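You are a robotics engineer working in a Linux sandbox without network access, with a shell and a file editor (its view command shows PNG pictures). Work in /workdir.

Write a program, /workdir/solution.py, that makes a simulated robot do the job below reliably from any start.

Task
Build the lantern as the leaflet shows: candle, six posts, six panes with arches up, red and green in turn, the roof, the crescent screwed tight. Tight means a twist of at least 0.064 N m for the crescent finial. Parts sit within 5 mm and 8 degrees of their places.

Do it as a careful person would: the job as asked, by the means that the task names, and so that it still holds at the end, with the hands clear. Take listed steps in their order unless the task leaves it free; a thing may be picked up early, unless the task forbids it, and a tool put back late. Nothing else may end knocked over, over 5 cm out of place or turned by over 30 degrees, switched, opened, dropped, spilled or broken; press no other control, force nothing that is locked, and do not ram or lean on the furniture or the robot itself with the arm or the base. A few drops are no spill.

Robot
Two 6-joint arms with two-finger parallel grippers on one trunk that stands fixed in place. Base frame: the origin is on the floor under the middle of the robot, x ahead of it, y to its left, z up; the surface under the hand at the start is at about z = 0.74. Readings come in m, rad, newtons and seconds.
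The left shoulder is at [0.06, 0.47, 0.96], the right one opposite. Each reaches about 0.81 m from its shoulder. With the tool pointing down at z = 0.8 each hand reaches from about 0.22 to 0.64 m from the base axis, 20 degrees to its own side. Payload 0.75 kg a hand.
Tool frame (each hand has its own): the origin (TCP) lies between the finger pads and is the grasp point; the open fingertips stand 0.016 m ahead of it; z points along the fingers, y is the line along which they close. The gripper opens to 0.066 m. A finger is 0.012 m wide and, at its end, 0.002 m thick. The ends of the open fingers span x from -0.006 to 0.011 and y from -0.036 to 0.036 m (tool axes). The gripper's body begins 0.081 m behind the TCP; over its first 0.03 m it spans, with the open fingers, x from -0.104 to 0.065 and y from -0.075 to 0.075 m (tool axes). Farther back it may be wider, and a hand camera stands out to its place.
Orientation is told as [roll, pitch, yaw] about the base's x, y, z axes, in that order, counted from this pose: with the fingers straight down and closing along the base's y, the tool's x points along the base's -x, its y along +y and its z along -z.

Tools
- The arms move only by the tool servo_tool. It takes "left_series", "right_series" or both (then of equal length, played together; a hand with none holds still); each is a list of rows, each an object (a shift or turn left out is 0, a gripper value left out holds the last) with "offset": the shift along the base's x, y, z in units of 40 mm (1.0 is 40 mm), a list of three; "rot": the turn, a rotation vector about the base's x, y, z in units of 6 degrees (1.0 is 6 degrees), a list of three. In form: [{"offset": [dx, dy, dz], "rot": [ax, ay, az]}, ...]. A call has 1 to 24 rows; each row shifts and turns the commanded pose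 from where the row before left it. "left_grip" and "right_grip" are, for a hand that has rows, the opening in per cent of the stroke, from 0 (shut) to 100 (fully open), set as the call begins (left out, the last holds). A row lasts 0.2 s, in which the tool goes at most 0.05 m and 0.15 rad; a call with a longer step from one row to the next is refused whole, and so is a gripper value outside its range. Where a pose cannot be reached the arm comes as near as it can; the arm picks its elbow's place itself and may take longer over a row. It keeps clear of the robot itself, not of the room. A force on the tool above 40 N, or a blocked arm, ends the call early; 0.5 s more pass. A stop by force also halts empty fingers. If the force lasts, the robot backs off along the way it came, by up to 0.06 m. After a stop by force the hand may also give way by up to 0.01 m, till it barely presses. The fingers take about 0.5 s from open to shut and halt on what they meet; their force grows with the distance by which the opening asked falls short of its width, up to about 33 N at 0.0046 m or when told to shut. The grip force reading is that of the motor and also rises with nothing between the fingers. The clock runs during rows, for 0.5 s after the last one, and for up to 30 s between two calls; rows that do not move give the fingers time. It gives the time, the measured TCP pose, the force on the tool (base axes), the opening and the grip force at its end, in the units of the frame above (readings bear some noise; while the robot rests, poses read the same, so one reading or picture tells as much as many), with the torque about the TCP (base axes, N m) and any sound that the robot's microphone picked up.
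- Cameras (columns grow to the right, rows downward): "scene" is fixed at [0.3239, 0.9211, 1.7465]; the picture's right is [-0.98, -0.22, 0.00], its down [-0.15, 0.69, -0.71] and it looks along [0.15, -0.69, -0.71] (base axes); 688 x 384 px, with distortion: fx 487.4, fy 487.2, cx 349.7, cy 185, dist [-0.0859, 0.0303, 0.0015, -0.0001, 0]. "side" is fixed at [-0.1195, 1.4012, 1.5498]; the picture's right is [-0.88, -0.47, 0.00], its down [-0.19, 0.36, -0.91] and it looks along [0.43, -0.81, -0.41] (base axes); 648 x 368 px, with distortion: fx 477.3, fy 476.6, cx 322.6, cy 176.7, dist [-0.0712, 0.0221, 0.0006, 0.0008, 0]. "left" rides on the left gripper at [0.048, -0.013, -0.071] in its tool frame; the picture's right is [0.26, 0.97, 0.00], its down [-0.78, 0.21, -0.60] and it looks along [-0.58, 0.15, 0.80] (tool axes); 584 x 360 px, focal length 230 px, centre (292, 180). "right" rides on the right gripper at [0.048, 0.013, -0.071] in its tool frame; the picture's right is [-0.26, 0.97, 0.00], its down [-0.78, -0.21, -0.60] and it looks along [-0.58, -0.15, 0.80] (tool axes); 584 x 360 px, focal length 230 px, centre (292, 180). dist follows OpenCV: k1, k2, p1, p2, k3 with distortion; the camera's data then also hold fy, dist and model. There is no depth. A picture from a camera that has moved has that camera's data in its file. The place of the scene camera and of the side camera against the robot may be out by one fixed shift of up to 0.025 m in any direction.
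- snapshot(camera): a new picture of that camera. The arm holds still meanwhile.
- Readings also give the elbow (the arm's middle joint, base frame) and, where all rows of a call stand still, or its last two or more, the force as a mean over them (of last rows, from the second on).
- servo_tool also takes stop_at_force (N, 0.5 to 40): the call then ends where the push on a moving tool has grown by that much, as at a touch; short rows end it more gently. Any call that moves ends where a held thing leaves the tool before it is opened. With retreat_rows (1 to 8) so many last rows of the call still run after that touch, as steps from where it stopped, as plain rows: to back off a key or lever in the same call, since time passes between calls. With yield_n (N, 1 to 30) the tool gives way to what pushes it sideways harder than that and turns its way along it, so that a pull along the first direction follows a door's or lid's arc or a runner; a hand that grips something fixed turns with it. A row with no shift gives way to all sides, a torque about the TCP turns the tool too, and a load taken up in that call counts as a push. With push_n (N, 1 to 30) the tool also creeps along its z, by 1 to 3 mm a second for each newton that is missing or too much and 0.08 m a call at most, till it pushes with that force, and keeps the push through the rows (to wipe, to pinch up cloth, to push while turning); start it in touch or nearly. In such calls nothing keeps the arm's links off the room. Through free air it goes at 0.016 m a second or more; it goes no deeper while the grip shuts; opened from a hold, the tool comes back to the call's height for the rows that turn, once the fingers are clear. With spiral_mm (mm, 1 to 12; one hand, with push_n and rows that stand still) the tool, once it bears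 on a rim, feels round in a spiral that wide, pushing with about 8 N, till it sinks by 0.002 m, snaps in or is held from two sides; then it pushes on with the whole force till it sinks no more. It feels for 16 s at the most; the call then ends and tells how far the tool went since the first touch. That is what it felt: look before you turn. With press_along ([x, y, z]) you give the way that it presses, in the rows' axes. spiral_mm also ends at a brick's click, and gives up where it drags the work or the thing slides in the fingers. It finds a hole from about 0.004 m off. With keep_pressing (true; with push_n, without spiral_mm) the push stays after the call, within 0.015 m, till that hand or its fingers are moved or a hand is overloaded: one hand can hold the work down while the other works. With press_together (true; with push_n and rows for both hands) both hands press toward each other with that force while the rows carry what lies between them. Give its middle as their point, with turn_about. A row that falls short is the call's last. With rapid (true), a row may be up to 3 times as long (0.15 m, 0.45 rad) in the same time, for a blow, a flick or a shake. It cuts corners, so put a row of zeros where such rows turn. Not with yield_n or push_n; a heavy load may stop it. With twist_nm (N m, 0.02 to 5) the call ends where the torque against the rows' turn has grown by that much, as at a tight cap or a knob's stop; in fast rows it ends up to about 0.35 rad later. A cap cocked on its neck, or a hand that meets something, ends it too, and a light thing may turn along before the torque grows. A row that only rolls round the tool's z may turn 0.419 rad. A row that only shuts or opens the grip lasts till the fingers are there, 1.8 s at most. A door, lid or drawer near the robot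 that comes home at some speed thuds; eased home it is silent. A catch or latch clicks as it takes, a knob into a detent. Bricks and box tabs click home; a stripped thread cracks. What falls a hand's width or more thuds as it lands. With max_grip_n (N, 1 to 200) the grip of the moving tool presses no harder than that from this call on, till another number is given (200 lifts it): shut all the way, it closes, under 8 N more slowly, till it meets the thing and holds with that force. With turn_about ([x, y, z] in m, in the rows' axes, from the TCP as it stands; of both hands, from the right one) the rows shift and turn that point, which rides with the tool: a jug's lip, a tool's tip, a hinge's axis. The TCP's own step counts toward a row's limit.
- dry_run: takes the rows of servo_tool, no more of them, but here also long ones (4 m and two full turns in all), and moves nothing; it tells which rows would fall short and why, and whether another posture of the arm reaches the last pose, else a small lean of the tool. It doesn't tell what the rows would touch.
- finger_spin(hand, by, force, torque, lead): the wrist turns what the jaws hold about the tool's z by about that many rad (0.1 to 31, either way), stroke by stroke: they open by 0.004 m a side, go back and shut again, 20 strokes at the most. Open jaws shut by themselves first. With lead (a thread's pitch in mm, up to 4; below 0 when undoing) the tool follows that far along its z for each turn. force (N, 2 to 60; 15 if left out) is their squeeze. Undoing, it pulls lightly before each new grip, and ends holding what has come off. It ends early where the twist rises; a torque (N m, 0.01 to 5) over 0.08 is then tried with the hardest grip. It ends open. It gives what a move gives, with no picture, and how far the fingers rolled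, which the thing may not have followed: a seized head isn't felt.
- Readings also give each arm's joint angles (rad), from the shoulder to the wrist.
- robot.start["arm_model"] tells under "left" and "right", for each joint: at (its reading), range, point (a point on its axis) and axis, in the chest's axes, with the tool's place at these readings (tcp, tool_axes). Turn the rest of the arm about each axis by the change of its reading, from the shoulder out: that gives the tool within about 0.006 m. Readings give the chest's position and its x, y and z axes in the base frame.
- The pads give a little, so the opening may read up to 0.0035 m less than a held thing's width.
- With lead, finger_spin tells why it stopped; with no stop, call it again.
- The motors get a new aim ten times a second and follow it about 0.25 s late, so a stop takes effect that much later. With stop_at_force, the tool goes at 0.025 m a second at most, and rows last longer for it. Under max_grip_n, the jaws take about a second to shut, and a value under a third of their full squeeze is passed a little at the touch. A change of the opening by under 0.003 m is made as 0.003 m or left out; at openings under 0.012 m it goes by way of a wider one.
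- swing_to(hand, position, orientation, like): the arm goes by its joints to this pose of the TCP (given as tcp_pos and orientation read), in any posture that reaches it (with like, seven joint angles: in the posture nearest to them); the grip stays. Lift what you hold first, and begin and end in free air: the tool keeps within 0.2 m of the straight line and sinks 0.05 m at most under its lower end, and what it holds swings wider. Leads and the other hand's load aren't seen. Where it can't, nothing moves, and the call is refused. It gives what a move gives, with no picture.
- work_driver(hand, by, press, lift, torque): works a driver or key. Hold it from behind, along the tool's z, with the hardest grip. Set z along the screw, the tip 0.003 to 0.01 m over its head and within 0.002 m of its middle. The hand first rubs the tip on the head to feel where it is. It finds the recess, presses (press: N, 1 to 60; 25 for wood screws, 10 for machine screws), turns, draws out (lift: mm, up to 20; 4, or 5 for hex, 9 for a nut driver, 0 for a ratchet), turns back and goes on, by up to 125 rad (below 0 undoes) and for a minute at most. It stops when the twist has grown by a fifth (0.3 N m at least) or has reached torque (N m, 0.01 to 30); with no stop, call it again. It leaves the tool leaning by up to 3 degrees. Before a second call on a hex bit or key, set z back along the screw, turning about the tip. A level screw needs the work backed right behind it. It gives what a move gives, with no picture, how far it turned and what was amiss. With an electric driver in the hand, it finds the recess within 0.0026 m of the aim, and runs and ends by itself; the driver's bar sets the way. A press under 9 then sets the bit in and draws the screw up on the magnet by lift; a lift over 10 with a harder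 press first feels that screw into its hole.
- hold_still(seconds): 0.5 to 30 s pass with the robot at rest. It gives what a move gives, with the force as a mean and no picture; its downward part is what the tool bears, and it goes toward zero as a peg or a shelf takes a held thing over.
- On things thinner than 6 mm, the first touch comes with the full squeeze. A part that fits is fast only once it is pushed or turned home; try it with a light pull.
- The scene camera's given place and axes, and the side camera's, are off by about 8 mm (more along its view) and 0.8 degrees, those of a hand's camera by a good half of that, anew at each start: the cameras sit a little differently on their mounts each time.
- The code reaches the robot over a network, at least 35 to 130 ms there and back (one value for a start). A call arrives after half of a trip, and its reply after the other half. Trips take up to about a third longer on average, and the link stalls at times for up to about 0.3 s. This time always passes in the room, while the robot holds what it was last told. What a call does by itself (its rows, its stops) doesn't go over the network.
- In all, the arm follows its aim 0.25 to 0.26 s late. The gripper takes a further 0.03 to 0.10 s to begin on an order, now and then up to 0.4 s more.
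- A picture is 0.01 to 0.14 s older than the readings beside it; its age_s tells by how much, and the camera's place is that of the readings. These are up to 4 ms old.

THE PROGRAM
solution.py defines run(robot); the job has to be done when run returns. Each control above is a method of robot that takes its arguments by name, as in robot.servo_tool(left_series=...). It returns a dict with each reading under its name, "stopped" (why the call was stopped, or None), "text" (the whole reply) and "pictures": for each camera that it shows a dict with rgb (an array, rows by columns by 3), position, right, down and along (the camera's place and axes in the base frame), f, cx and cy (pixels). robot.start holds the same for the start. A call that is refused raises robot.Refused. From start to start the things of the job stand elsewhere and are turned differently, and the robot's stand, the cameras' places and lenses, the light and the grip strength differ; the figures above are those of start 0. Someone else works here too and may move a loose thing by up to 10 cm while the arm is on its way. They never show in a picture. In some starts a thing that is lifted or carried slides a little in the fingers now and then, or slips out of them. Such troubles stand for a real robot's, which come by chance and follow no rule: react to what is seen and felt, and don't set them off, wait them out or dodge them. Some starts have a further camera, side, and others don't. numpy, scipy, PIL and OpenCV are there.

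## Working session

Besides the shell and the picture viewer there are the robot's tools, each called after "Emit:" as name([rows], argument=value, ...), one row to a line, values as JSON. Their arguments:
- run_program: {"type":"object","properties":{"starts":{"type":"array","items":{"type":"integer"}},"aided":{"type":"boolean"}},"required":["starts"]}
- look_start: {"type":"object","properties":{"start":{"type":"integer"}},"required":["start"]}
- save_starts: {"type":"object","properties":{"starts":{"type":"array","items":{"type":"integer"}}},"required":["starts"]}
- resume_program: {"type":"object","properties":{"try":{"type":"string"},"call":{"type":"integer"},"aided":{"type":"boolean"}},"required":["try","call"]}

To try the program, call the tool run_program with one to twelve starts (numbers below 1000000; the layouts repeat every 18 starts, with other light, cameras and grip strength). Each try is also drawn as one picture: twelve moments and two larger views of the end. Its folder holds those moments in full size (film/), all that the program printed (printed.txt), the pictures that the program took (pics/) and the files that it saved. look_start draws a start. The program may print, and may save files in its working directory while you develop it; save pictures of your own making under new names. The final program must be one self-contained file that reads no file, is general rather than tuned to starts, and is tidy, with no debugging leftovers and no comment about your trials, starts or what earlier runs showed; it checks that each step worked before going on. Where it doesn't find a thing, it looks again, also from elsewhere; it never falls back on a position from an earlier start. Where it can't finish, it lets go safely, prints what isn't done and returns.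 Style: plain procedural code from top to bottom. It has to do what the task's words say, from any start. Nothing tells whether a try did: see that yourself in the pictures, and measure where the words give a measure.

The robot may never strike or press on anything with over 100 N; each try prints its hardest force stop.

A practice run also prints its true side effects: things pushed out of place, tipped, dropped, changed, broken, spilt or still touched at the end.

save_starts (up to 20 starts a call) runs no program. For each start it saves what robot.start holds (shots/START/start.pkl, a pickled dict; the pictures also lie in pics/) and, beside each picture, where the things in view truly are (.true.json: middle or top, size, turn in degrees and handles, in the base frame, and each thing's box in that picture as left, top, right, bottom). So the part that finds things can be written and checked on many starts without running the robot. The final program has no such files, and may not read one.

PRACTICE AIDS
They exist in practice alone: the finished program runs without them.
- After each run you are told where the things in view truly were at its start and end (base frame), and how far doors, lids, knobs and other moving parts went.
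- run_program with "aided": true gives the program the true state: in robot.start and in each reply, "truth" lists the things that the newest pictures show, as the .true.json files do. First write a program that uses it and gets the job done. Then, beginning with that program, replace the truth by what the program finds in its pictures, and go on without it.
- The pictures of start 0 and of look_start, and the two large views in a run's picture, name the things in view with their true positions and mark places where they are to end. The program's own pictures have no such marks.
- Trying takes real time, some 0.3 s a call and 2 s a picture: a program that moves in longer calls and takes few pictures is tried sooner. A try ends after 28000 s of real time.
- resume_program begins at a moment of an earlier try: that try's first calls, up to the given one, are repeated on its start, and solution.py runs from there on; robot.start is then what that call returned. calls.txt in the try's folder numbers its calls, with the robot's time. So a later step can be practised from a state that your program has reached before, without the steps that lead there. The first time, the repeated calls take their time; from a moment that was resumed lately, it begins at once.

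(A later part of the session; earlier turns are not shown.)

View /workdir/runs/010_start3/film.png

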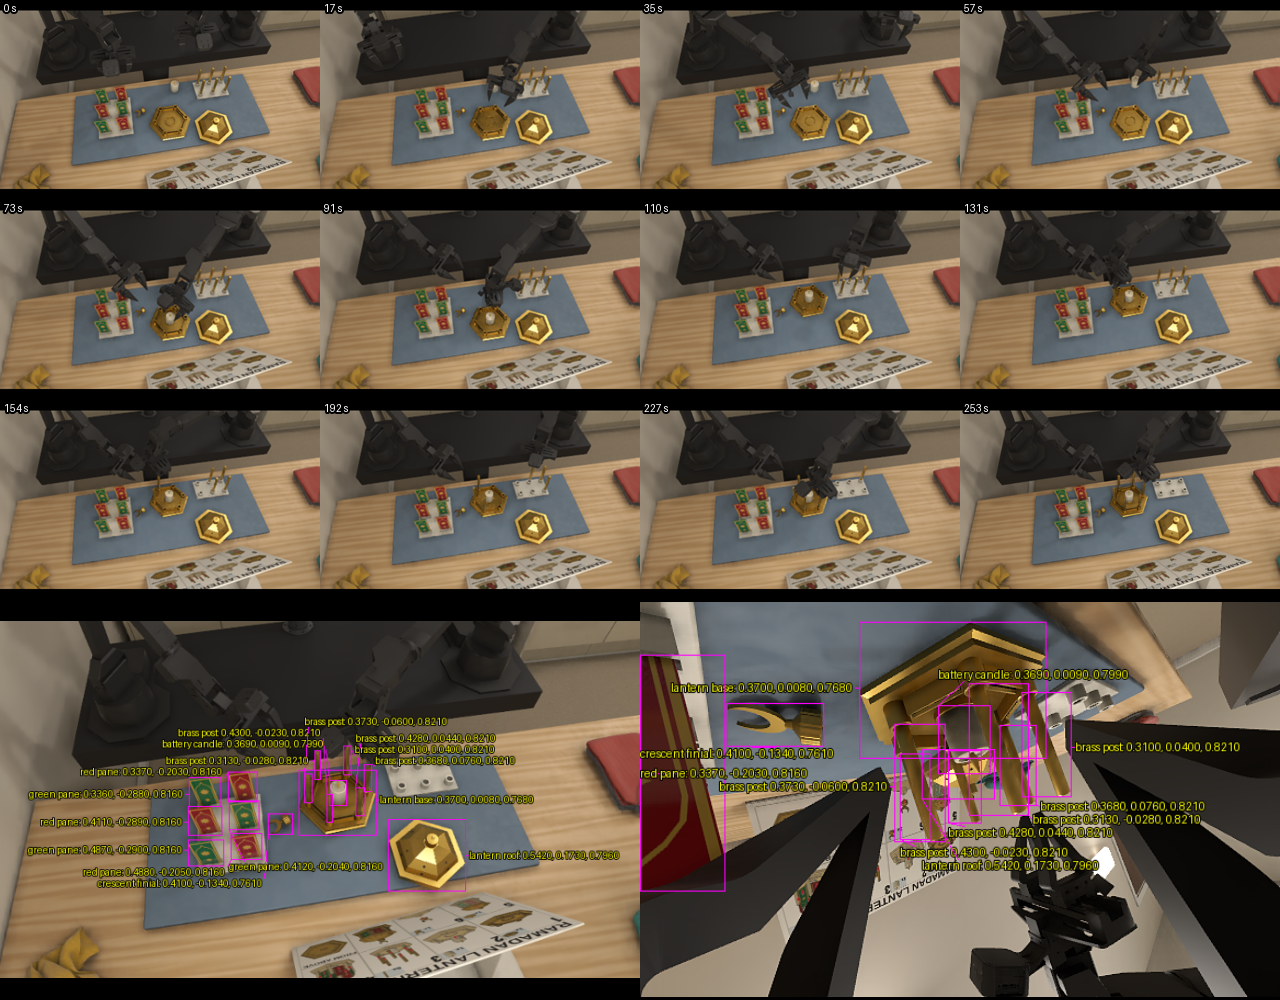

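```bash
cd /workdir; wc -l src/*.py dev/*.py; cat src/10_geometry.py src/20_shapes.py
```

```text
  125 src/10_geometry.py
  272 src/20_shapes.py
  143 src/30_belief.py
  176 src/40_vision.py
  120 src/50_motion.py
   92 src/55_paths.py
    4 dev/build.py
   19 dev/e1.py
   16 dev/e2.py
   17 dev/e3.py
   53 dev/ex.py
   53 dev/exh.py
   60 dev/hooks.py
   26 dev/kin.py
   34 dev/lib.py
   16 dev/plot.py
   38 dev/replay.py
    5 dev/setd.py
   39 dev/shape.py
   30 dev/shapefit.py
   14 dev/sheet.py
    9 dev/t1.py
   19 dev/t10.py
    7 dev/t11.py
   18 dev/t12.py
   10 dev/t13.py
   12 dev/t14.py
   18 dev/t15.py
   11 dev/t16.py
   16 dev/t2.py
    5 dev/t3.py
   13 dev/t4.py
   28 dev/t5.py
    6 dev/t6.py
   14 dev/t7.py
   16 dev/t8.py
    1 dev/tail.py
  211 dev/vis.py
    5 dev/zoom.py
 1771 total
"""Builds the lantern: candle, six posts, six panes, the roof and the crescent.

The hand cameras fit edge models of the parts to their pictures. One Kalman filter takes these
fits and keeps the poses of all parts together with the errors of the arms' own readings.
Every step is planned from that belief, looked at before it is done and checked afterwards.
Lengths are in metres and angles in radians; a pose is a 4 x 4 matrix.
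"""
from functools import lru_cache
from types import SimpleNamespace

import cv2
import numpy as np
from scipy.spatial.transform import Rotation

# ---------------------------------------------------------------- poses

X, Y, Z = np.eye(3)


def turn(vector):
    return cv2.Rodrigues(np.asarray(vector, float))[0]


def turn_vector(matrix):
    return Rotation.from_matrix(matrix).as_rotvec()


def pose(place=(0, 0, 0), axes=np.eye(3)):
    result = np.eye(4)
    result[:3, 3] = place
    result[:3, :3] = axes
    return result


def shift(x=0.0, y=0.0, z=0.0):
    return pose((x, y, z))


def spin(axis, angle):
    return pose(axes=turn(axis * angle))


def inverse(frame):
    return pose(-frame[:3, :3].T @ frame[:3, 3], frame[:3, :3].T)


def apply(frame, points):
    return points @ frame[:3, :3].T + frame[:3, 3]


def from_step(step):
    """The pose of a step: three shifts and a rotation vector."""
    return pose(step[:3], turn(step[3:]))


def to_step(frame):
    return np.r_[frame[:3, 3], turn_vector(frame[:3, :3])]


def adjoint(frame):
    """Turns small steps in the frame's own axes into steps in its parent's axes."""
    result = np.zeros((6, 6))
    result[:3, :3] = result[3:, 3:] = frame[:3, :3]
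    result[:3, 3:] = np.cross(frame[:3, 3], frame[:3, :3].T).T
    return result


def length(vectors):
    return np.linalg.norm(vectors, axis=-1)


def unit(vectors):
    return vectors / np.maximum(length(vectors), 1e-12)[..., None]


def heading(vector):
    return np.arctan2(vector[1], vector[0])


def wrap(angle, period=2 * np.pi):
    return (angle + period / 2) % period - period / 2


# ---------------------------------------------------------------- arm kinematics

HANDS = ("left", "right")
SIDE = {"left": 1, "right": -1}
OTHER = {"left": "right", "right": "left"}
SHOULDER = {hand: np.array([0.06, 0.47 * SIDE[hand], 0.96]) for hand in HANDS}
LINKS = np.array([[0, 0, 0], [0, 0, 0], [0.06, 0, 0.3], [0, 0, 0.2], [0, 0, 0.1], [0, 0, 0]])
JOINT_AXES = np.array([Z, Y, Y, Z, Y, Z])
UPPER_ARM, FOREARM, WRIST_TO_TCP = np.hypot(0.06, 0.3), 0.3, 0.1997


def arm_chain(hand, joints):
    """The tool's pose, and a point on each joint's axis with that axis."""
    place, axes, points, directions = SHOULDER[hand], np.eye(3), [], []
    for link, axis, angle in zip(LINKS, JOINT_AXES, joints):
        place = place + axes @ link
        points.append(place)
        directions.append(axes @ axis)
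        axes = axes @ turn(axis * angle)
    return pose(place + WRIST_TO_TCP * axes[:, 2], axes), np.array(points), np.array(directions)


def arm_joints(hand, tool):
    """The joint angles for a tool pose, elbow up; out of reach, those of the stretched arm."""
    wrist = tool[:3, 3] - WRIST_TO_TCP * tool[:3, 2] - SHOULDER[hand]
    crank = np.arctan2(0.06, 0.3)
    bend = np.arccos(np.clip((wrist @ wrist - UPPER_ARM ** 2 - FOREARM ** 2) / (2 * UPPER_ARM * FOREARM), -1, 1))
    shoulder = (np.arctan2(length(wrist[:2]), wrist[2]) - crank
                - np.arctan2(FOREARM * np.sin(bend), UPPER_ARM + FOREARM * np.cos(bend)))
    rest = (turn(Z * heading(wrist)) @ turn(Y * (shoulder + bend + crank))).T @ tool[:3, :3]
    return np.array([heading(wrist), shoulder, bend + crank, heading(rest[:, 2]),
                     np.arccos(np.clip(rest[2, 2], -1, 1)), np.arctan2(rest[2, 1], -rest[2, 0])])


def camera_mount(hand):
    """The hand camera as drawn, in the tool's frame."""
    side = SIDE[hand]
    along = unit(np.array([-0.5769, 0.1528 * side, 0.8024]))
    down = unit(np.cross(along, [0.256 * side, 0.9666, 0]))
    return pose((0.048, -0.0127 * side, -0.071), np.c_[np.cross(down, along), down, along])


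# ---------------------------------------------------------------- shapes of the things
# A shape has edge points to match, round walls whose outline depends on the viewpoint,
# and convex solids that hide what lies behind them.

POST_RADIUS, POST_LENGTH = 0.006, 0.115
PANE_WIDTH, PANE_THICKNESS, PANE_HEIGHT = 0.047, 0.003, 0.112
SOCKET_CIRCLE, BASE_FLOOR, SOCKET_TOP, SLOT_TOP = 0.068, 0.012, 0.0316, 0.0255
SLOT_CIRCLE = SOCKET_CIRCLE * np.cos(np.pi / 6)
RACK_FLOOR = 0.008
D = dict(b0=.094, b1=.0045, b2=.089, b3=.0075, ro=.0096, ri=.006, zi=.031, g=.0016, t=.003, L=.023, r1=.020, r2=.0222, hr=.0172,
         R0=.0845, H0=0.0164, R1=0.070, R2=0.064, H2=0.0323, R3=0.046, H3=0.0485, R4=0.016, H4=0.0605, Rk=0.0126, Hk=0.078, Rs=0.003, Hs=0.088,
         cr=.0187, ch=.05, ci=.0146, fr=.003, pb=.0037, pr=.006, pt=.003, pw=.047,
         ax=.05, ay=.08, cu=.010, cz=.026, cq=.007, kx=.0947, ky=.075, kl=.025, kw=.004, kz=.024,
         n0=.0128, n1=.013, n5=.0117, n3=.019, n4=.0034, mr=.0171, mz=.0393, mi=.0127, mo=.0058, mx=0, mt=.0015, nh=.003)

# What a thing's colour adds to the background's, as a direction in red, green and blue.
CONTRAST = {"brass": (0.6, 0.4, -1.0), "white": (0.8, 0.4, -0.2), "black": (-0.5, -0.5, -0.5),
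            "red": (0.5, -0.4, -0.7), "green": (-0.3, 0.3, -0.8)}
DARKER = (-1.0, -1.0, -1.0)


def new_shape(colour):
    return SimpleNamespace(colour=colour, edges=[], rounds=[], solids=[])


def corners(radius, z, count=6, centre=(0, 0)):
    angles = np.arange(count) * 2 * np.pi / count
    return np.c_[centre[0] + radius * np.cos(angles), centre[1] + radius * np.sin(angles), np.full(count, z)]


def rectangle(x0, x1, y0, y1, z):
    return np.array([[x0, y0, z], [x1, y0, z], [x1, y1, z], [x0, y1, z]])


def add_points(shape, points, along, contrast=(0, 0, 0), normal=Z):
    """Adds edge points; contrast is the change of colour toward their left, seen from the normal's side."""
    along = np.broadcast_to(along, points.shape)
    shape.edges.append(np.c_[points, along, np.cross(normal, along), np.broadcast_to(contrast, points.shape)])


def add_edge(shape, start, end, spacing=0.005, **look):
    count = max(1, round(length(end - start) / spacing))
    add_points(shape, start + np.outer((np.arange(count) + 0.5) / count, end - start), unit(end - start), **look)


def add_outline(shape, outline, spacing=0.005, **look):
    for start, end in zip(outline, np.roll(outline, -1, axis=0)):
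        add_edge(shape, start, end, spacing, **look)


def add_circle(shape, radius, z, count=20, centre=(0, 0), **look):
    add_points(shape, corners(radius, z, count, centre), np.cross(Z, corners(1, 0, count)), **look)


def add_solid(shape, lower, upper):
    """Adds the convex solid between two outlines that run anticlockwise as seen from the upper one."""
    up = np.cross(lower[1] - lower[0], lower[2] - lower[1])
    normals = unit(np.vstack([np.cross(np.roll(lower, -1, axis=0) - lower, upper - lower), up, -up]))
    planes = np.c_[normals, -(normals * np.vstack([lower, upper[0], lower[0]])).sum(1)]
    shape.solids.append((planes, np.vstack([lower, upper])))


def add_block(shape, lower, upper, spacing=0.005):
    """Adds a solid with all its edges."""
    add_solid(shape, lower, upper)
    add_outline(shape, lower, spacing)
    add_outline(shape, upper, spacing)
    for start, end in zip(lower, upper):
        add_edge(shape, start, end, spacing)


def add_round(shape, radius, z0, z1, centre=(0, 0), top_radius=None, spacing=0.004):
    """Adds an upright cylinder or cone."""
    top_radius = top_radius or radius
    count = max(2, round((z1 - z0) / spacing))
    for part in (np.arange(count) + 0.5) / count:
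        shape.rounds.append((*centre, z0 + part * (z1 - z0), radius + part * (top_radius - radius),
                             (top_radius - radius) / (z1 - z0)))
    add_solid(shape, corners(radius, z0, 12, centre), corners(top_radius, z1, 12, centre))


def finish(shape):
    """Packs a shape into arrays, with a cloud of surface points and a sphere round it all."""
    shape.edges = np.vstack(shape.edges or [np.zeros((0, 12))])
    shape.rounds = np.array(shape.rounds).reshape(-1, 5)
    most = max(len(planes) for planes, _ in shape.solids)
    shape.planes = np.array([np.resize(planes, (most, 4)) for planes, _ in shape.solids], np.float32)
    cloud = []
    for _, ends in shape.solids:
        lower, upper = np.split(ends, 2)
        for start, end in zip(np.vstack([lower, lower, upper]), np.vstack([upper, np.roll(lower, 1, 0), np.roll(upper, 1, 0)])):
            cloud.append(np.linspace(start, end, 1 + int(np.ceil(length(end - start) / 0.006))))
    cloud = np.vstack(cloud)
    shape.cloud = cloud[np.unique(np.round(cloud / 0.003), axis=0, return_index=True)[1]]
    shape.vertices = np.vstack([ends for _, ends in shape.solids])
    shape.centre = (cloud.min(0) + cloud.max(0)) / 2
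    shape.radius = length(cloud - shape.centre).max()
    return shape


def socket_pose(index):
    return spin(Z, index * np.pi / 3) @ shift(SOCKET_CIRCLE, 0, BASE_FLOOR)


def slot_pose(index):
    """Where a pane stands in the base: its x runs along the slot, its y across."""
    return spin(Z, (index + 0.5) * np.pi / 3) @ shift(SLOT_CIRCLE, 0, BASE_FLOOR) @ spin(Z, np.pi / 2)


def base_shape():
    shape = new_shape("brass")
    levels = [corners(*level) for level in ((D['b0'], 0), (D['b0'], D['b1']), (D['b2'], D['b3']), (D['b2'], BASE_FLOOR))]
    for level in levels:
        add_outline(shape, level, 0.007)
    for lower, upper in zip(levels, levels[1:]):
        add_solid(shape, lower, upper)
    for index in range(6):
        centre = socket_pose(index)[:2, 3]
        add_round(shape, D['ro'], BASE_FLOOR, D['zi'], centre, spacing=0.005)
        add_circle(shape, D['ro'], SOCKET_TOP, 16, centre)
        add_circle(shape, D['ri'], D['zi'], 16, centre, contrast=DARKER)
        for wall in (slot_pose(index), slot_pose(index) @ spin(Z, np.pi)):
            lower, upper = (apply(wall, rectangle(-D['L'], D['L'], D['g'], D['g'] + D['t'], z)) for z in (0, SLOT_TOP - BASE_FLOOR))
            add_solid(shape, lower, upper)
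            add_edge(shape, upper[1], upper[0], 0.007, contrast=DARKER)
            add_edge(shape, upper[2], upper[3], 0.007)
            add_edge(shape, lower[2], lower[3], 0.007)
    add_circle(shape, D['r1'], D['hr'], 28)
    add_circle(shape, D['r2'], D['hr'], 28)
    return finish(shape)


def post_shape():
    shape = new_shape("brass")
    add_round(shape, D['pr'], 0, POST_LENGTH)
    add_circle(shape, D['pr'] - 0.0003, 0.0003, 16)
    add_circle(shape, D['pr'] - 0.0003, POST_LENGTH - 0.0003, 24)
    return finish(shape)


def pane_shape(colour):
    shape = new_shape(colour)
    x, y = D['pw'] / 2, D['pt'] / 2
    add_block(shape, rectangle(-x, x, -y, y, 0), rectangle(-x, x, -y, y, PANE_HEIGHT), 0.004)
    inside_border = {"red": (0.0, -1.0, 0.0), "green": (-1.0, 0.0, 0.0)}[colour]
    field = rectangle(D['pb'] - x, x - D['pb'], D['pb'], PANE_HEIGHT - D['pb'], y)
    for face in (spin(X, np.pi / 2), spin(Z, np.pi) @ spin(X, np.pi / 2)):
        add_outline(shape, apply(face, field), contrast=inside_border, normal=face[:3, 2])
    return finish(shape)


def candle_shape():
    shape = new_shape("white")
    add_round(shape, D['cr'], 0, D['ch'])
    add_circle(shape, D['cr'], 0, 32)
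    add_circle(shape, D['cr'], D['ch'], 32)
    add_circle(shape, D['ci'], D['ch'], 24)
    add_solid(shape, corners(D['fr'], D['ch']), corners(D['fr'] / 2, 0.066))
    return finish(shape)


def roof_shape():
    shape = new_shape("brass")
    add_block(shape, corners(D['R0'], 0), corners(D['R0'], D['H0']))
    tiers = [corners(*tier) for tier in ((D['R1'], D['H0']), (D['R2'], D['H2']), (D['R3'], D['H3']), (D['R4'], D['H4']))]
    for lower, upper in zip(tiers, tiers[1:]):
        add_solid(shape, lower, upper)
        add_outline(shape, lower)
        for start, end in zip(lower, upper):
            add_edge(shape, start, end)
    add_round(shape, D['Rk'], D['H4'], D['Hk'], spacing=0.002)
    add_circle(shape, D['Rk'], D['Hk'], 28)
    add_circle(shape, D['Rk'], D['H4'], 20)
    add_round(shape, D['Rs'], D['Hk'], D['Hs'], spacing=0.002)
    add_circle(shape, D['Rs'], D['Hs'], 10)
    return finish(shape)


def finial_shape():
    """The nut's hole is at the origin; the crescent lies in the plane y = 0."""
    shape = new_shape("brass")
    add_round(shape, D['n0'], 0, D['n1'], spacing=0.002)
    add_circle(shape, D['n0'], 0, 32)
    add_circle(shape, D['nh'], 0, 12, contrast=DARKER)
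    add_circle(shape, D['n0'], D['n1'], 32)
    add_round(shape, D['n5'], D['n1'], D['n3'], top_radius=D['n4'], spacing=0.002)
    add_round(shape, D['n4'], D['n3'], D['mz'] - D['mr'], spacing=0.002)
    centre, hollow = Z * D['mz'], X * D['mx'] + Z * (D['mz'] + D['mo'])
    apart = length(hollow - centre)
    horn = np.arccos((D['mi'] ** 2 - D['mr'] ** 2 - apart ** 2) / (2 * apart * D['mr'])) - 0.05
    angles = np.arctan2(-D['mx'], D['mo']) + np.linspace(-horn, horn, 13)
    outer = centre + D['mr'] * np.c_[np.sin(angles), 0 * angles, -np.cos(angles)]
    inner = hollow + D['mi'] * unit(outer - hollow)
    for index in range(12):
        piece = np.array([outer[index], outer[index + 1], inner[index + 1], inner[index]])
        add_solid(shape, piece + Y * D['mt'], piece - Y * D['mt'])
        for face in (piece + Y * D['mt'], piece - Y * D['mt']):
            add_edge(shape, face[0], face[1], 0.003)
            add_edge(shape, face[2], face[3], 0.003)
    return finish(shape)


POST_PLACES = [shift(x, y, RACK_FLOOR) for x in (-0.03, 0.03) for y in (-0.06, 0, 0.06)]
PANE_PLACES = [shift(x, y, RACK_FLOOR) @ spin(Z, np.pi / 2) for y in (-0.0425, 0.0425) for x in (-0.075, 0, 0.075)]


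def post_rack_shape():
    shape = new_shape("white")
    add_block(shape, *(rectangle(-D['ax'], D['ax'], -D['ay'], D['ay'], z) for z in (0, RACK_FLOOR)))
    for place in POST_PLACES:
        add_round(shape, D['cu'], RACK_FLOOR, D['cz'], place[:2, 3], spacing=0.01)
        add_circle(shape, D['cu'], D['cz'], 10, place[:2, 3])
    return finish(shape)


def pane_rack_shape():
    shape = new_shape("white")
    add_block(shape, *(rectangle(-D['kx'], D['kx'], -D['ky'], D['ky'], z) for z in (0, RACK_FLOOR)))
    for place in PANE_PLACES:
        lower, upper = (apply(place, rectangle(-D['kl'], D['kl'], -D['kw'], D['kw'], z)) for z in (0, D['kz'] - RACK_FLOOR))
        add_solid(shape, lower, upper)
        add_outline(shape, upper, 0.01)
    return finish(shape)


def add_box(shape, x0, x1, y0, y1, z0, z1):
    add_solid(shape, rectangle(x0, x1, y0, y1, z0), rectangle(x0, x1, y0, y1, z1))


@lru_cache(maxsize=None)
def fingers_shape(opening):
    """Both fingers in the tool's frame."""
    shape = new_shape("black")
    for side in (1, -1):
        root, tip, knuckle, carriage = (
            ((outline + Y * opening / 2) * (1, side, 1))[::side]
            for outline in (rectangle(-0.0248, 0.0215, 0.0058, 0.031, -0.05), rectangle(-0.0015, 0.0088, 0, 0.0002, 0.0159),
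                            rectangle(-0.024, 0.03, 0.005, 0.033, -0.047), rectangle(-0.028, 0.038, 0.002, 0.036, -0.082)))
        add_solid(shape, root, tip)
        add_solid(shape, carriage, knuckle)
        add_edge(shape, tip[0], tip[1], 0.001)
        for start, end in zip(root, tip):
            if start[0] > 0 or abs(start[1]) < opening / 2 + 0.01:
                add_edge(shape, 0.6 * start + 0.4 * end, end, 0.002)
    return finish(shape)


def palm_shape():
    """The gripper behind its fingers: rail, camera, the housing opposite, and wrist."""
    shape = new_shape("black")
    add_box(shape, -0.034, 0.036, -0.076, 0.076, -0.12, -0.081)
    add_box(shape, 0.036, 0.068, -0.026, 0.026, -0.095, -0.066)
    add_box(shape, -0.118, -0.034, -0.028, 0.028, -0.15, -0.081)
    add_box(shape, -0.036, 0.036, -0.036, 0.036, -0.23, -0.12)
    return finish(shape)


def limb_shape():
    shape = new_shape("black")
    add_box(shape, -0.035, 0.035, -0.035, 0.035, -0.03, 0.33)
    return finish(shape)


def all_shapes():
    return {"base": base_shape(), "post": post_shape(), "red pane": pane_shape("red"), "green pane": pane_shape("green"),
            "candle": candle_shape(), "roof": roof_shape(), "crescent": finial_shape(),
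            "post rack": post_rack_shape(), "pane rack": pane_rack_shape(), "palm": palm_shape(), "limb": limb_shape()}


SHAPES = all_shapes()
```

```bash
cd /workdir; cat src/30_belief.py src/40_vision.py
```

```text
# ---------------------------------------------------------------- the belief
# Frames form a tree: mat and hands at the root, cameras on the hands, parts on the mat, in a
# hand or on the base. Each has six uncertain numbers; each arm has six joint offsets more.

FRAMES = {}
ARMS = {}
BELIEF = SimpleNamespace()
WOBBLE = np.array([0.0004] * 3 + [0.0025] * 3)  # what joint offsets leave unexplained of a hand's pose


def spread(along, around):
    return np.r_[np.broadcast_to(along, 3), np.broadcast_to(around, 3)]


def new_slot(sigmas):
    size = len(BELIEF.cov)
    BELIEF.cov = np.pad(BELIEF.cov, (0, 6))
    BELIEF.cov[size:, size:] = np.diag(np.square(sigmas))
    return slice(size, size + 6)


def add_frame(name, parent, local, sigmas, kind=None):
    FRAMES[name] = SimpleNamespace(parent=parent, local=local, slot=new_slot(sigmas), kind=kind)


def reset_belief():
    FRAMES.clear()
    BELIEF.cov = np.zeros((0, 0))
    BELIEF.random = np.random.default_rng(0)
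    add_frame("mat", None, shift(0.45, 0, 0.752), spread((0, 0, 0.004), (0.002, 0.002, 0)))
    for hand in HANDS:
        ARMS[hand] = SimpleNamespace(offsets=np.zeros(6), slot=new_slot(np.full(6, 0.035)), joints=None, opening=0.066)
        add_frame(hand + " stand", None, np.eye(4), spread(0.001, 0))
        add_frame(hand, hand + " stand", np.eye(4), WOBBLE)
        add_frame(hand + " camera", hand, camera_mount(hand), spread((0.004, 0.004, 0.008), 0.008))


def locate(name):
    """A frame's pose in the base frame, and how that pose moves with the belief's numbers."""
    if name is None:
        return np.eye(4), np.zeros((6, len(BELIEF.cov)))
    frame = FRAMES[name]
    world, slopes = locate(frame.parent)
    if name in ARMS:
        tool, points, axes = arm_chain(name, ARMS[name].joints + ARMS[name].offsets)
        slopes[:, ARMS[name].slot] = np.c_[np.cross(points, axes), axes].T
        world = world @ tool
    world = world @ frame.local
    slopes[:, frame.slot] = adjoint(world)
    return world, slopes


def where(name):
    return locate(name)[0]


def relate(name, origin):
    """A frame's pose in another frame, and how it moves, in its own axes, with the belief's numbers."""
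    (world, slopes), (origin_world, origin_slopes) = locate(name), locate(origin)
    return inverse(origin_world) @ world, adjoint(inverse(world)) @ (slopes - origin_slopes)


def doubt(name, origin):
    """The covariance of a frame's pose against another frame."""
    slopes = relate(name, origin)[1]
    return slopes @ BELIEF.cov @ slopes.T


def learn(name, origin, weight, pull):
    """Kalman update with a measured step of a frame against another: its weight matrix and weight times step."""
    slopes = relate(name, origin)[1]
    shared = BELIEF.cov @ slopes.T
    gain = shared @ np.linalg.inv(np.eye(6) + weight @ slopes @ shared)
    change = gain @ pull
    cov = BELIEF.cov - gain @ weight @ shared.T
    BELIEF.cov = (cov + cov.T) / 2 + np.diag(np.square(0.04 * change))  # a large step is not quite linear
    for frame in FRAMES.values():
        frame.local = frame.local @ from_step(change[frame.slot])
    for arm in ARMS.values():
        arm.offsets = arm.offsets + change[arm.slot]


def assume(name, origin, local, sigmas):
    """Takes it as known, to within sigmas, that a frame has this pose in another."""
    weight = np.diag(1 / np.square(sigmas))
    learn(name, origin, weight, weight @ to_step(inverse(relate(name, origin)[0]) @ local))


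def loosen(name, sigmas):
    """Allows for a thing having moved by about so much along and round its own axes."""
    slot = FRAMES[name].slot
    BELIEF.cov[slot, slot] += np.diag(np.square(sigmas))


def put(name, parent, local, sigmas):
    """Forgets what was known of a frame and gives it a new pose."""
    frame = FRAMES[name]
    frame.parent, frame.local = parent, local
    BELIEF.cov[frame.slot] = BELIEF.cov[:, frame.slot] = 0
    loosen(name, sigmas)


def attach(name, parent):
    """From now on the frame rides with another parent."""
    frame = FRAMES[name]
    frame.local, slopes = relate(name, parent)
    frame.parent = parent
    BELIEF.cov[frame.slot] = slopes @ BELIEF.cov
    BELIEF.cov[:, frame.slot] = BELIEF.cov @ slopes.T


def note_joints(hand, joints):
    """Takes a new reading of an arm; the farther it has moved, the less holds of its last wobble."""
    arm, frame = ARMS[hand], FRAMES[hand]
    if arm.joints is not None:
        kept = np.exp(-np.abs(joints - arm.joints) @ (2.5, 2.5, 1.5, 1, 1, 0.5))
        frame.local = from_step(kept * to_step(frame.local))
        BELIEF.cov[frame.slot] *= kept
        BELIEF.cov[:, frame.slot] *= kept
        loosen(hand, WOBBLE * np.sqrt(1 - kept ** 2))
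    arm.joints = joints


def things():
    """The names of the things whose place is known."""
    return [name for name, frame in FRAMES.items() if frame.kind and frame.parent]


def shape_of(name):
    return fingers_shape(round(ARMS[name].opening, 4)) if name in ARMS else SHAPES[FRAMES[name].kind]


def arm_parts(hand, joints, opening):
    """An arm's shapes with their poses, fingers first, for these readings."""
    tool, points, axes = arm_chain(hand, joints + ARMS[hand].offsets)
    tool = FRAMES[hand + " stand"].local @ tool @ FRAMES[hand].local
    parts = [(fingers_shape(round(opening, 4)), tool), (SHAPES["palm"], tool)]
    for start, end in ((points[2], points[4]), (points[1], points[2])):
        along = unit(end - start)
        parts.append((SHAPES["limb"], pose(start, np.c_[np.cross(axes[1], along), axes[1], along])))
    return parts


# ---------------------------------------------------------------- fitting shapes to pictures

PICTURE_NOISE = np.array([0.00015] * 3 + [0.0008] * 3)  # of a camera's pose, anew in each picture
FIT_FLOOR = np.diag(np.square(spread(0.0001, 0.001)))  # a shape is no truer than this


def new_shot(hand, picture):
    shot = SimpleNamespace(hand=hand, camera=hand + " camera", focal=picture["f"], rgb=picture["rgb"],
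                           centre=np.array([picture["cx"], picture["cy"]]) - 0.5,
                           size=np.array(picture["rgb"].shape[1::-1]))
    shot.image = cv2.GaussianBlur(np.sqrt(shot.rgb.astype(np.float32) / 255), (0, 0), 0.5)
    return shot


def project(shot, points):
    return shot.focal * points[..., :2] / np.maximum(points[..., 2:], 1e-3) + shot.centre


def in_picture(shot, points, border=4):
    pixels = project(shot, points)
    return (points[..., 2] > 0.02) & ((pixels > border) & (pixels < shot.size - 1 - border)).all(-1)


def hidden(shape, points, eye, margin):
    """Which points lie behind the shape's solids, grown by the margin; all in the shape's frame."""
    result = np.zeros(len(points), bool)
    rays = unit(points - eye)
    near = length(np.cross(shape.centre - eye, rays)) < shape.radius + 2 * abs(margin)
    if near.any():
        planes = shape.planes.transpose(1, 0, 2)
        at_point = planes[..., :3] @ points[near].T.astype(np.float32) + (planes[..., 3:] - np.float32(margin))
        closing = (planes[..., :3] @ eye + planes[..., 3] - margin).astype(np.float32)[..., None] - at_point
        crossing = -at_point / np.where(closing == 0, np.float32(1e-9), closing)
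        enter, leave = np.where(closing < 0, crossing, 0).max(0), np.where(closing >= 0, crossing, 1).min(0)
        result[near] = (np.maximum(enter, 0) < np.minimum(leave, 1)).any(0)
    return result


def edges_from(shape, eye):
    """A shape's edge points together with the outlines of its round walls as seen from the eye."""
    centres, radii, slopes = shape.rounds[:, :3], shape.rounds[:, 3], shape.rounds[:, 4]
    toward = eye - centres
    cosine = (radii + slopes * toward[:, 2]) / np.maximum(length(toward[:, :2]), 1e-6)
    rows = [shape.edges]
    for side in (-1, 1):
        angle = heading(toward.T) + side * np.arccos(np.clip(cosine, -1, 1))
        outward = np.c_[np.cos(angle), np.sin(angle), 0 * angle]
        outline = np.c_[centres + radii[:, None] * outward, unit(Z + slopes[:, None] * outward), np.zeros((len(angle), 6))]
        rows.append(outline[np.abs(cosine) < 0.95])
    return np.vstack(rows)


def obstacles(shot, name):
    """What may hide a thing in a shot: each shape with its pose in the camera's frame and a margin."""
    camera, other = inverse(where(shot.camera)), OTHER[shot.hand]
    return ([(shape, camera @ frame, 0.001) for shape, frame in arm_parts(other, ARMS[other].joints, ARMS[other].opening)]
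            + [(shape_of(thing), camera @ where(thing), 0.0006) for thing in [shot.hand] + things() if thing != name])


def unhidden(points, blockers):
    """Which points, given in the camera's frame, no blocker hides."""
    free = np.ones(len(points), bool)
    for shape, frame, margin in blockers:
        back = inverse(frame)
        free[free] = ~hidden(shape, apply(back, points[free]), back[:3, 3], margin)
    return free


def visible_edges(shot, shape, seen, blockers):
    """The edge points in view with the shape at a pose in the camera's frame, and how each should look."""
    back = inverse(seen)
    eye = back[:3, 3]
    rows = edges_from(shape, eye)
    rows = rows[in_picture(shot, apply(seen, rows[:, :3])) & (length(np.cross(rows[:, 3:6], unit(rows[:, :3] - eye))) > 0.25)]
    rows = rows[~hidden(shape, rows[:, :3], eye, -0.00025)]
    rows = rows[unhidden(apply(seen, rows[:, :3]), blockers)]
    points, near = rows[:, :3], apply(seen, rows[:, :3])
    pixels = project(shot, near)
    normals = unit(project(shot, apply(seen, points + 1e-4 * rows[:, 3:6])) - pixels)[:, ::-1] * (-1, 1)
    aside = np.c_[normals, 0 * normals[:, 0]] * near[:, 2:] * 1.2 / shot.focal
    ahead, behind = (hidden(shape, apply(back, 3 * (near + side * aside)), eye, 0) for side in (1, -1))
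    inward = ahead.astype(int) - behind
    marked = rows[:, 9:].any(1)
    leftward = np.sign(((project(shot, apply(seen, points + 1e-4 * rows[:, 6:9])) - pixels) * normals).sum(1))
    contrast = np.where(marked[:, None], leftward[:, None] * rows[:, 9:], np.outer(inward, CONTRAST[shape.colour]))
    push = np.c_[normals, -(normals * near[:, :2]).sum(1) / near[:, 2]] * shot.focal / near[:, 2:] @ seen[:3, :3]
    return SimpleNamespace(points=points, pixels=pixels, normals=normals, inward=inward, marked=marked, contrast=contrast,
                           slopes=np.c_[push, np.cross(points, push)])


def sample(image, pixels):
    flat = pixels.reshape(len(pixels), -1, 2).astype(np.float32)
    values = cv2.remap(image, flat[..., 0], flat[..., 1], cv2.INTER_CUBIC, borderMode=cv2.BORDER_REPLICATE)
    return values.reshape(pixels.shape[:-1] + image.shape[2:])


def edge_peaks(shot, edges, reach):
    """For each edge point, the best colour steps within reach pixels across it: their offsets and worth."""
    offsets = np.arange(-reach - 1, reach + 1.01, 0.5)
    across, along = edges.normals[:, None, None], edges.normals[:, None, None, ::-1] * (-1, 1)
    colours = sample(shot.image, edges.pixels[:, None, None] + offsets[:, None, None] * across
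                     + np.array([[-1], [0], [1]]) * along).mean(2)
    steps = colours[:, 2:] - colours[:, :-2]
    agreement = (steps[:, 1:-1] @ edges.contrast[:, :, None])[..., 0]
    worth = np.where(edges.inward[:, None] != 0, np.clip(0.25 + 25 * agreement, 0.1, 1.5), 0.5)
    worth = np.where(edges.marked[:, None], np.where(agreement > 0, 1.0, 0.02), worth)
    before, here, after = (length(steps)[:, part] for part in (slice(-2), slice(1, -1), slice(2, None)))
    worth = np.where((here >= before) & (here > after) & (here > 0.02), worth * np.minimum(here / 0.15, 1), 0)
    places = offsets[2:-2] + 0.25 * np.clip((before - after) / np.minimum(before - 2 * here + after, -1e-9), -1, 1)
    best = np.argsort(-worth, axis=1)[:, :8]
    return np.take_along_axis(places, best, 1), np.take_along_axis(worth, best, 1)


def search_step(slopes, places, worth, cov, reach):
    """An annealed random search for the step, of this covariance, that lays the edge points on peaks."""
    root = np.linalg.cholesky(cov + 1e-14 * np.eye(6))
    _, strengths, directions = np.linalg.svd(slopes @ root / np.sqrt(len(slopes)), full_matrices=False)
    effect = (slopes @ root @ directions.T).astype(np.float32)
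    grid = np.arange(-reach, reach + 0.01, 0.25, dtype=np.float32)
    rows = np.arange(len(slopes)) * len(grid)
    tries, width = np.zeros((1, len(strengths))), 1.0
    for blur in (4, 3, 2.2, 1.6, 1.2, 0.9, 0.7):
        if blur > reach / 2:
            continue
        near = np.exp(-0.5 * np.square((grid - places[:, :, None].astype(np.float32)) / blur))
        reward = np.log1p(6 * (worth[:, :, None].astype(np.float32) * near).max(1))
        reward[:, [0, -1]] = 0
        for _ in range(2):
            jumps = BELIEF.random.normal(size=(400, len(strengths))) * width * BELIEF.random.uniform(0.2, 1, (400, 1))
            tries = np.vstack([tries, tries[BELIEF.random.integers(len(tries), size=400)] + jumps])
            cells = np.clip(((tries.astype(np.float32) @ effect.T + reach) * 4 + 0.5).astype(np.int32), 0, len(grid) - 1)
            scores = reward.ravel()[rows + cells].sum(1) - 1.5 * np.square(tries).sum(1)
            tries = tries[np.argsort(-scores)[:30]]
            width = np.minimum(0.7, 0.8 * blur / np.maximum(strengths, 1e-9))
    return root @ directions.T @ tries[0]


def fit_shape(shot, shape, expected, cov, blockers):
    """Fits a shape near its expected pose in the camera's frame; None if too little of it is in view."""
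    prior = np.linalg.inv(cov + 1e-12 * np.eye(6))
    seen, reach = expected, None
    while reach != 3:
        edges = visible_edges(shot, shape, seen, blockers)
        slopes = edges.slopes
        if len(slopes) < 12:
            return None
        scatter = np.sqrt(np.mean(((slopes @ cov) * slopes).sum(1)))
        reach = int(np.clip(2 + 3 * scatter, 5, 24)) if reach is None else 6 if reach > 9 else 3
        places, worth = edge_peaks(shot, edges, reach)
        so_far, step = to_step(inverse(expected) @ seen), np.zeros(6)
        if reach > 3:
            window = np.linalg.inv(prior + slopes.T @ slopes / len(slopes) / (reach / 2) ** 2)
            step = search_step(slopes, places, worth, window, reach)
        for blur in (1, 1, 0.8, 0.7, 0.7, 0.7):
            likely = worth * np.exp(-0.5 * np.square((places - (slopes @ step)[:, None]) / blur))
            gaps = places[np.arange(len(places)), likely.argmax(1)]
            trust = likely.max(1) / (likely.max(1) + 0.1)
            weight = slopes.T @ (trust[:, None] * slopes)
            step = np.linalg.solve(weight + prior, slopes.T @ (trust * gaps) - prior @ so_far)
        seen = seen @ from_step(step)
    return SimpleNamespace(seen=seen, edges=edges, trust=trust, gaps=gaps - slopes @ step, quality=trust.mean(), weight=weight,
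                           pull=slopes.T @ (trust * (gaps + slopes @ so_far)), step=so_far + step,
                           surprise=np.sqrt((so_far + step) @ prior @ (so_far + step)))


def fit_thing(shot, name):
    """Fits a thing where the belief expects it."""
    return fit_shape(shot, shape_of(name), relate(name, shot.camera)[0], doubt(name, shot.camera) + FIT_FLOOR,
                     obstacles(shot, name))


def accept(shot, name, fit):
    floor = np.linalg.inv(np.eye(6) + fit.weight @ FIT_FLOOR)
    learn(name, shot.camera, floor @ fit.weight, floor @ fit.pull)
```

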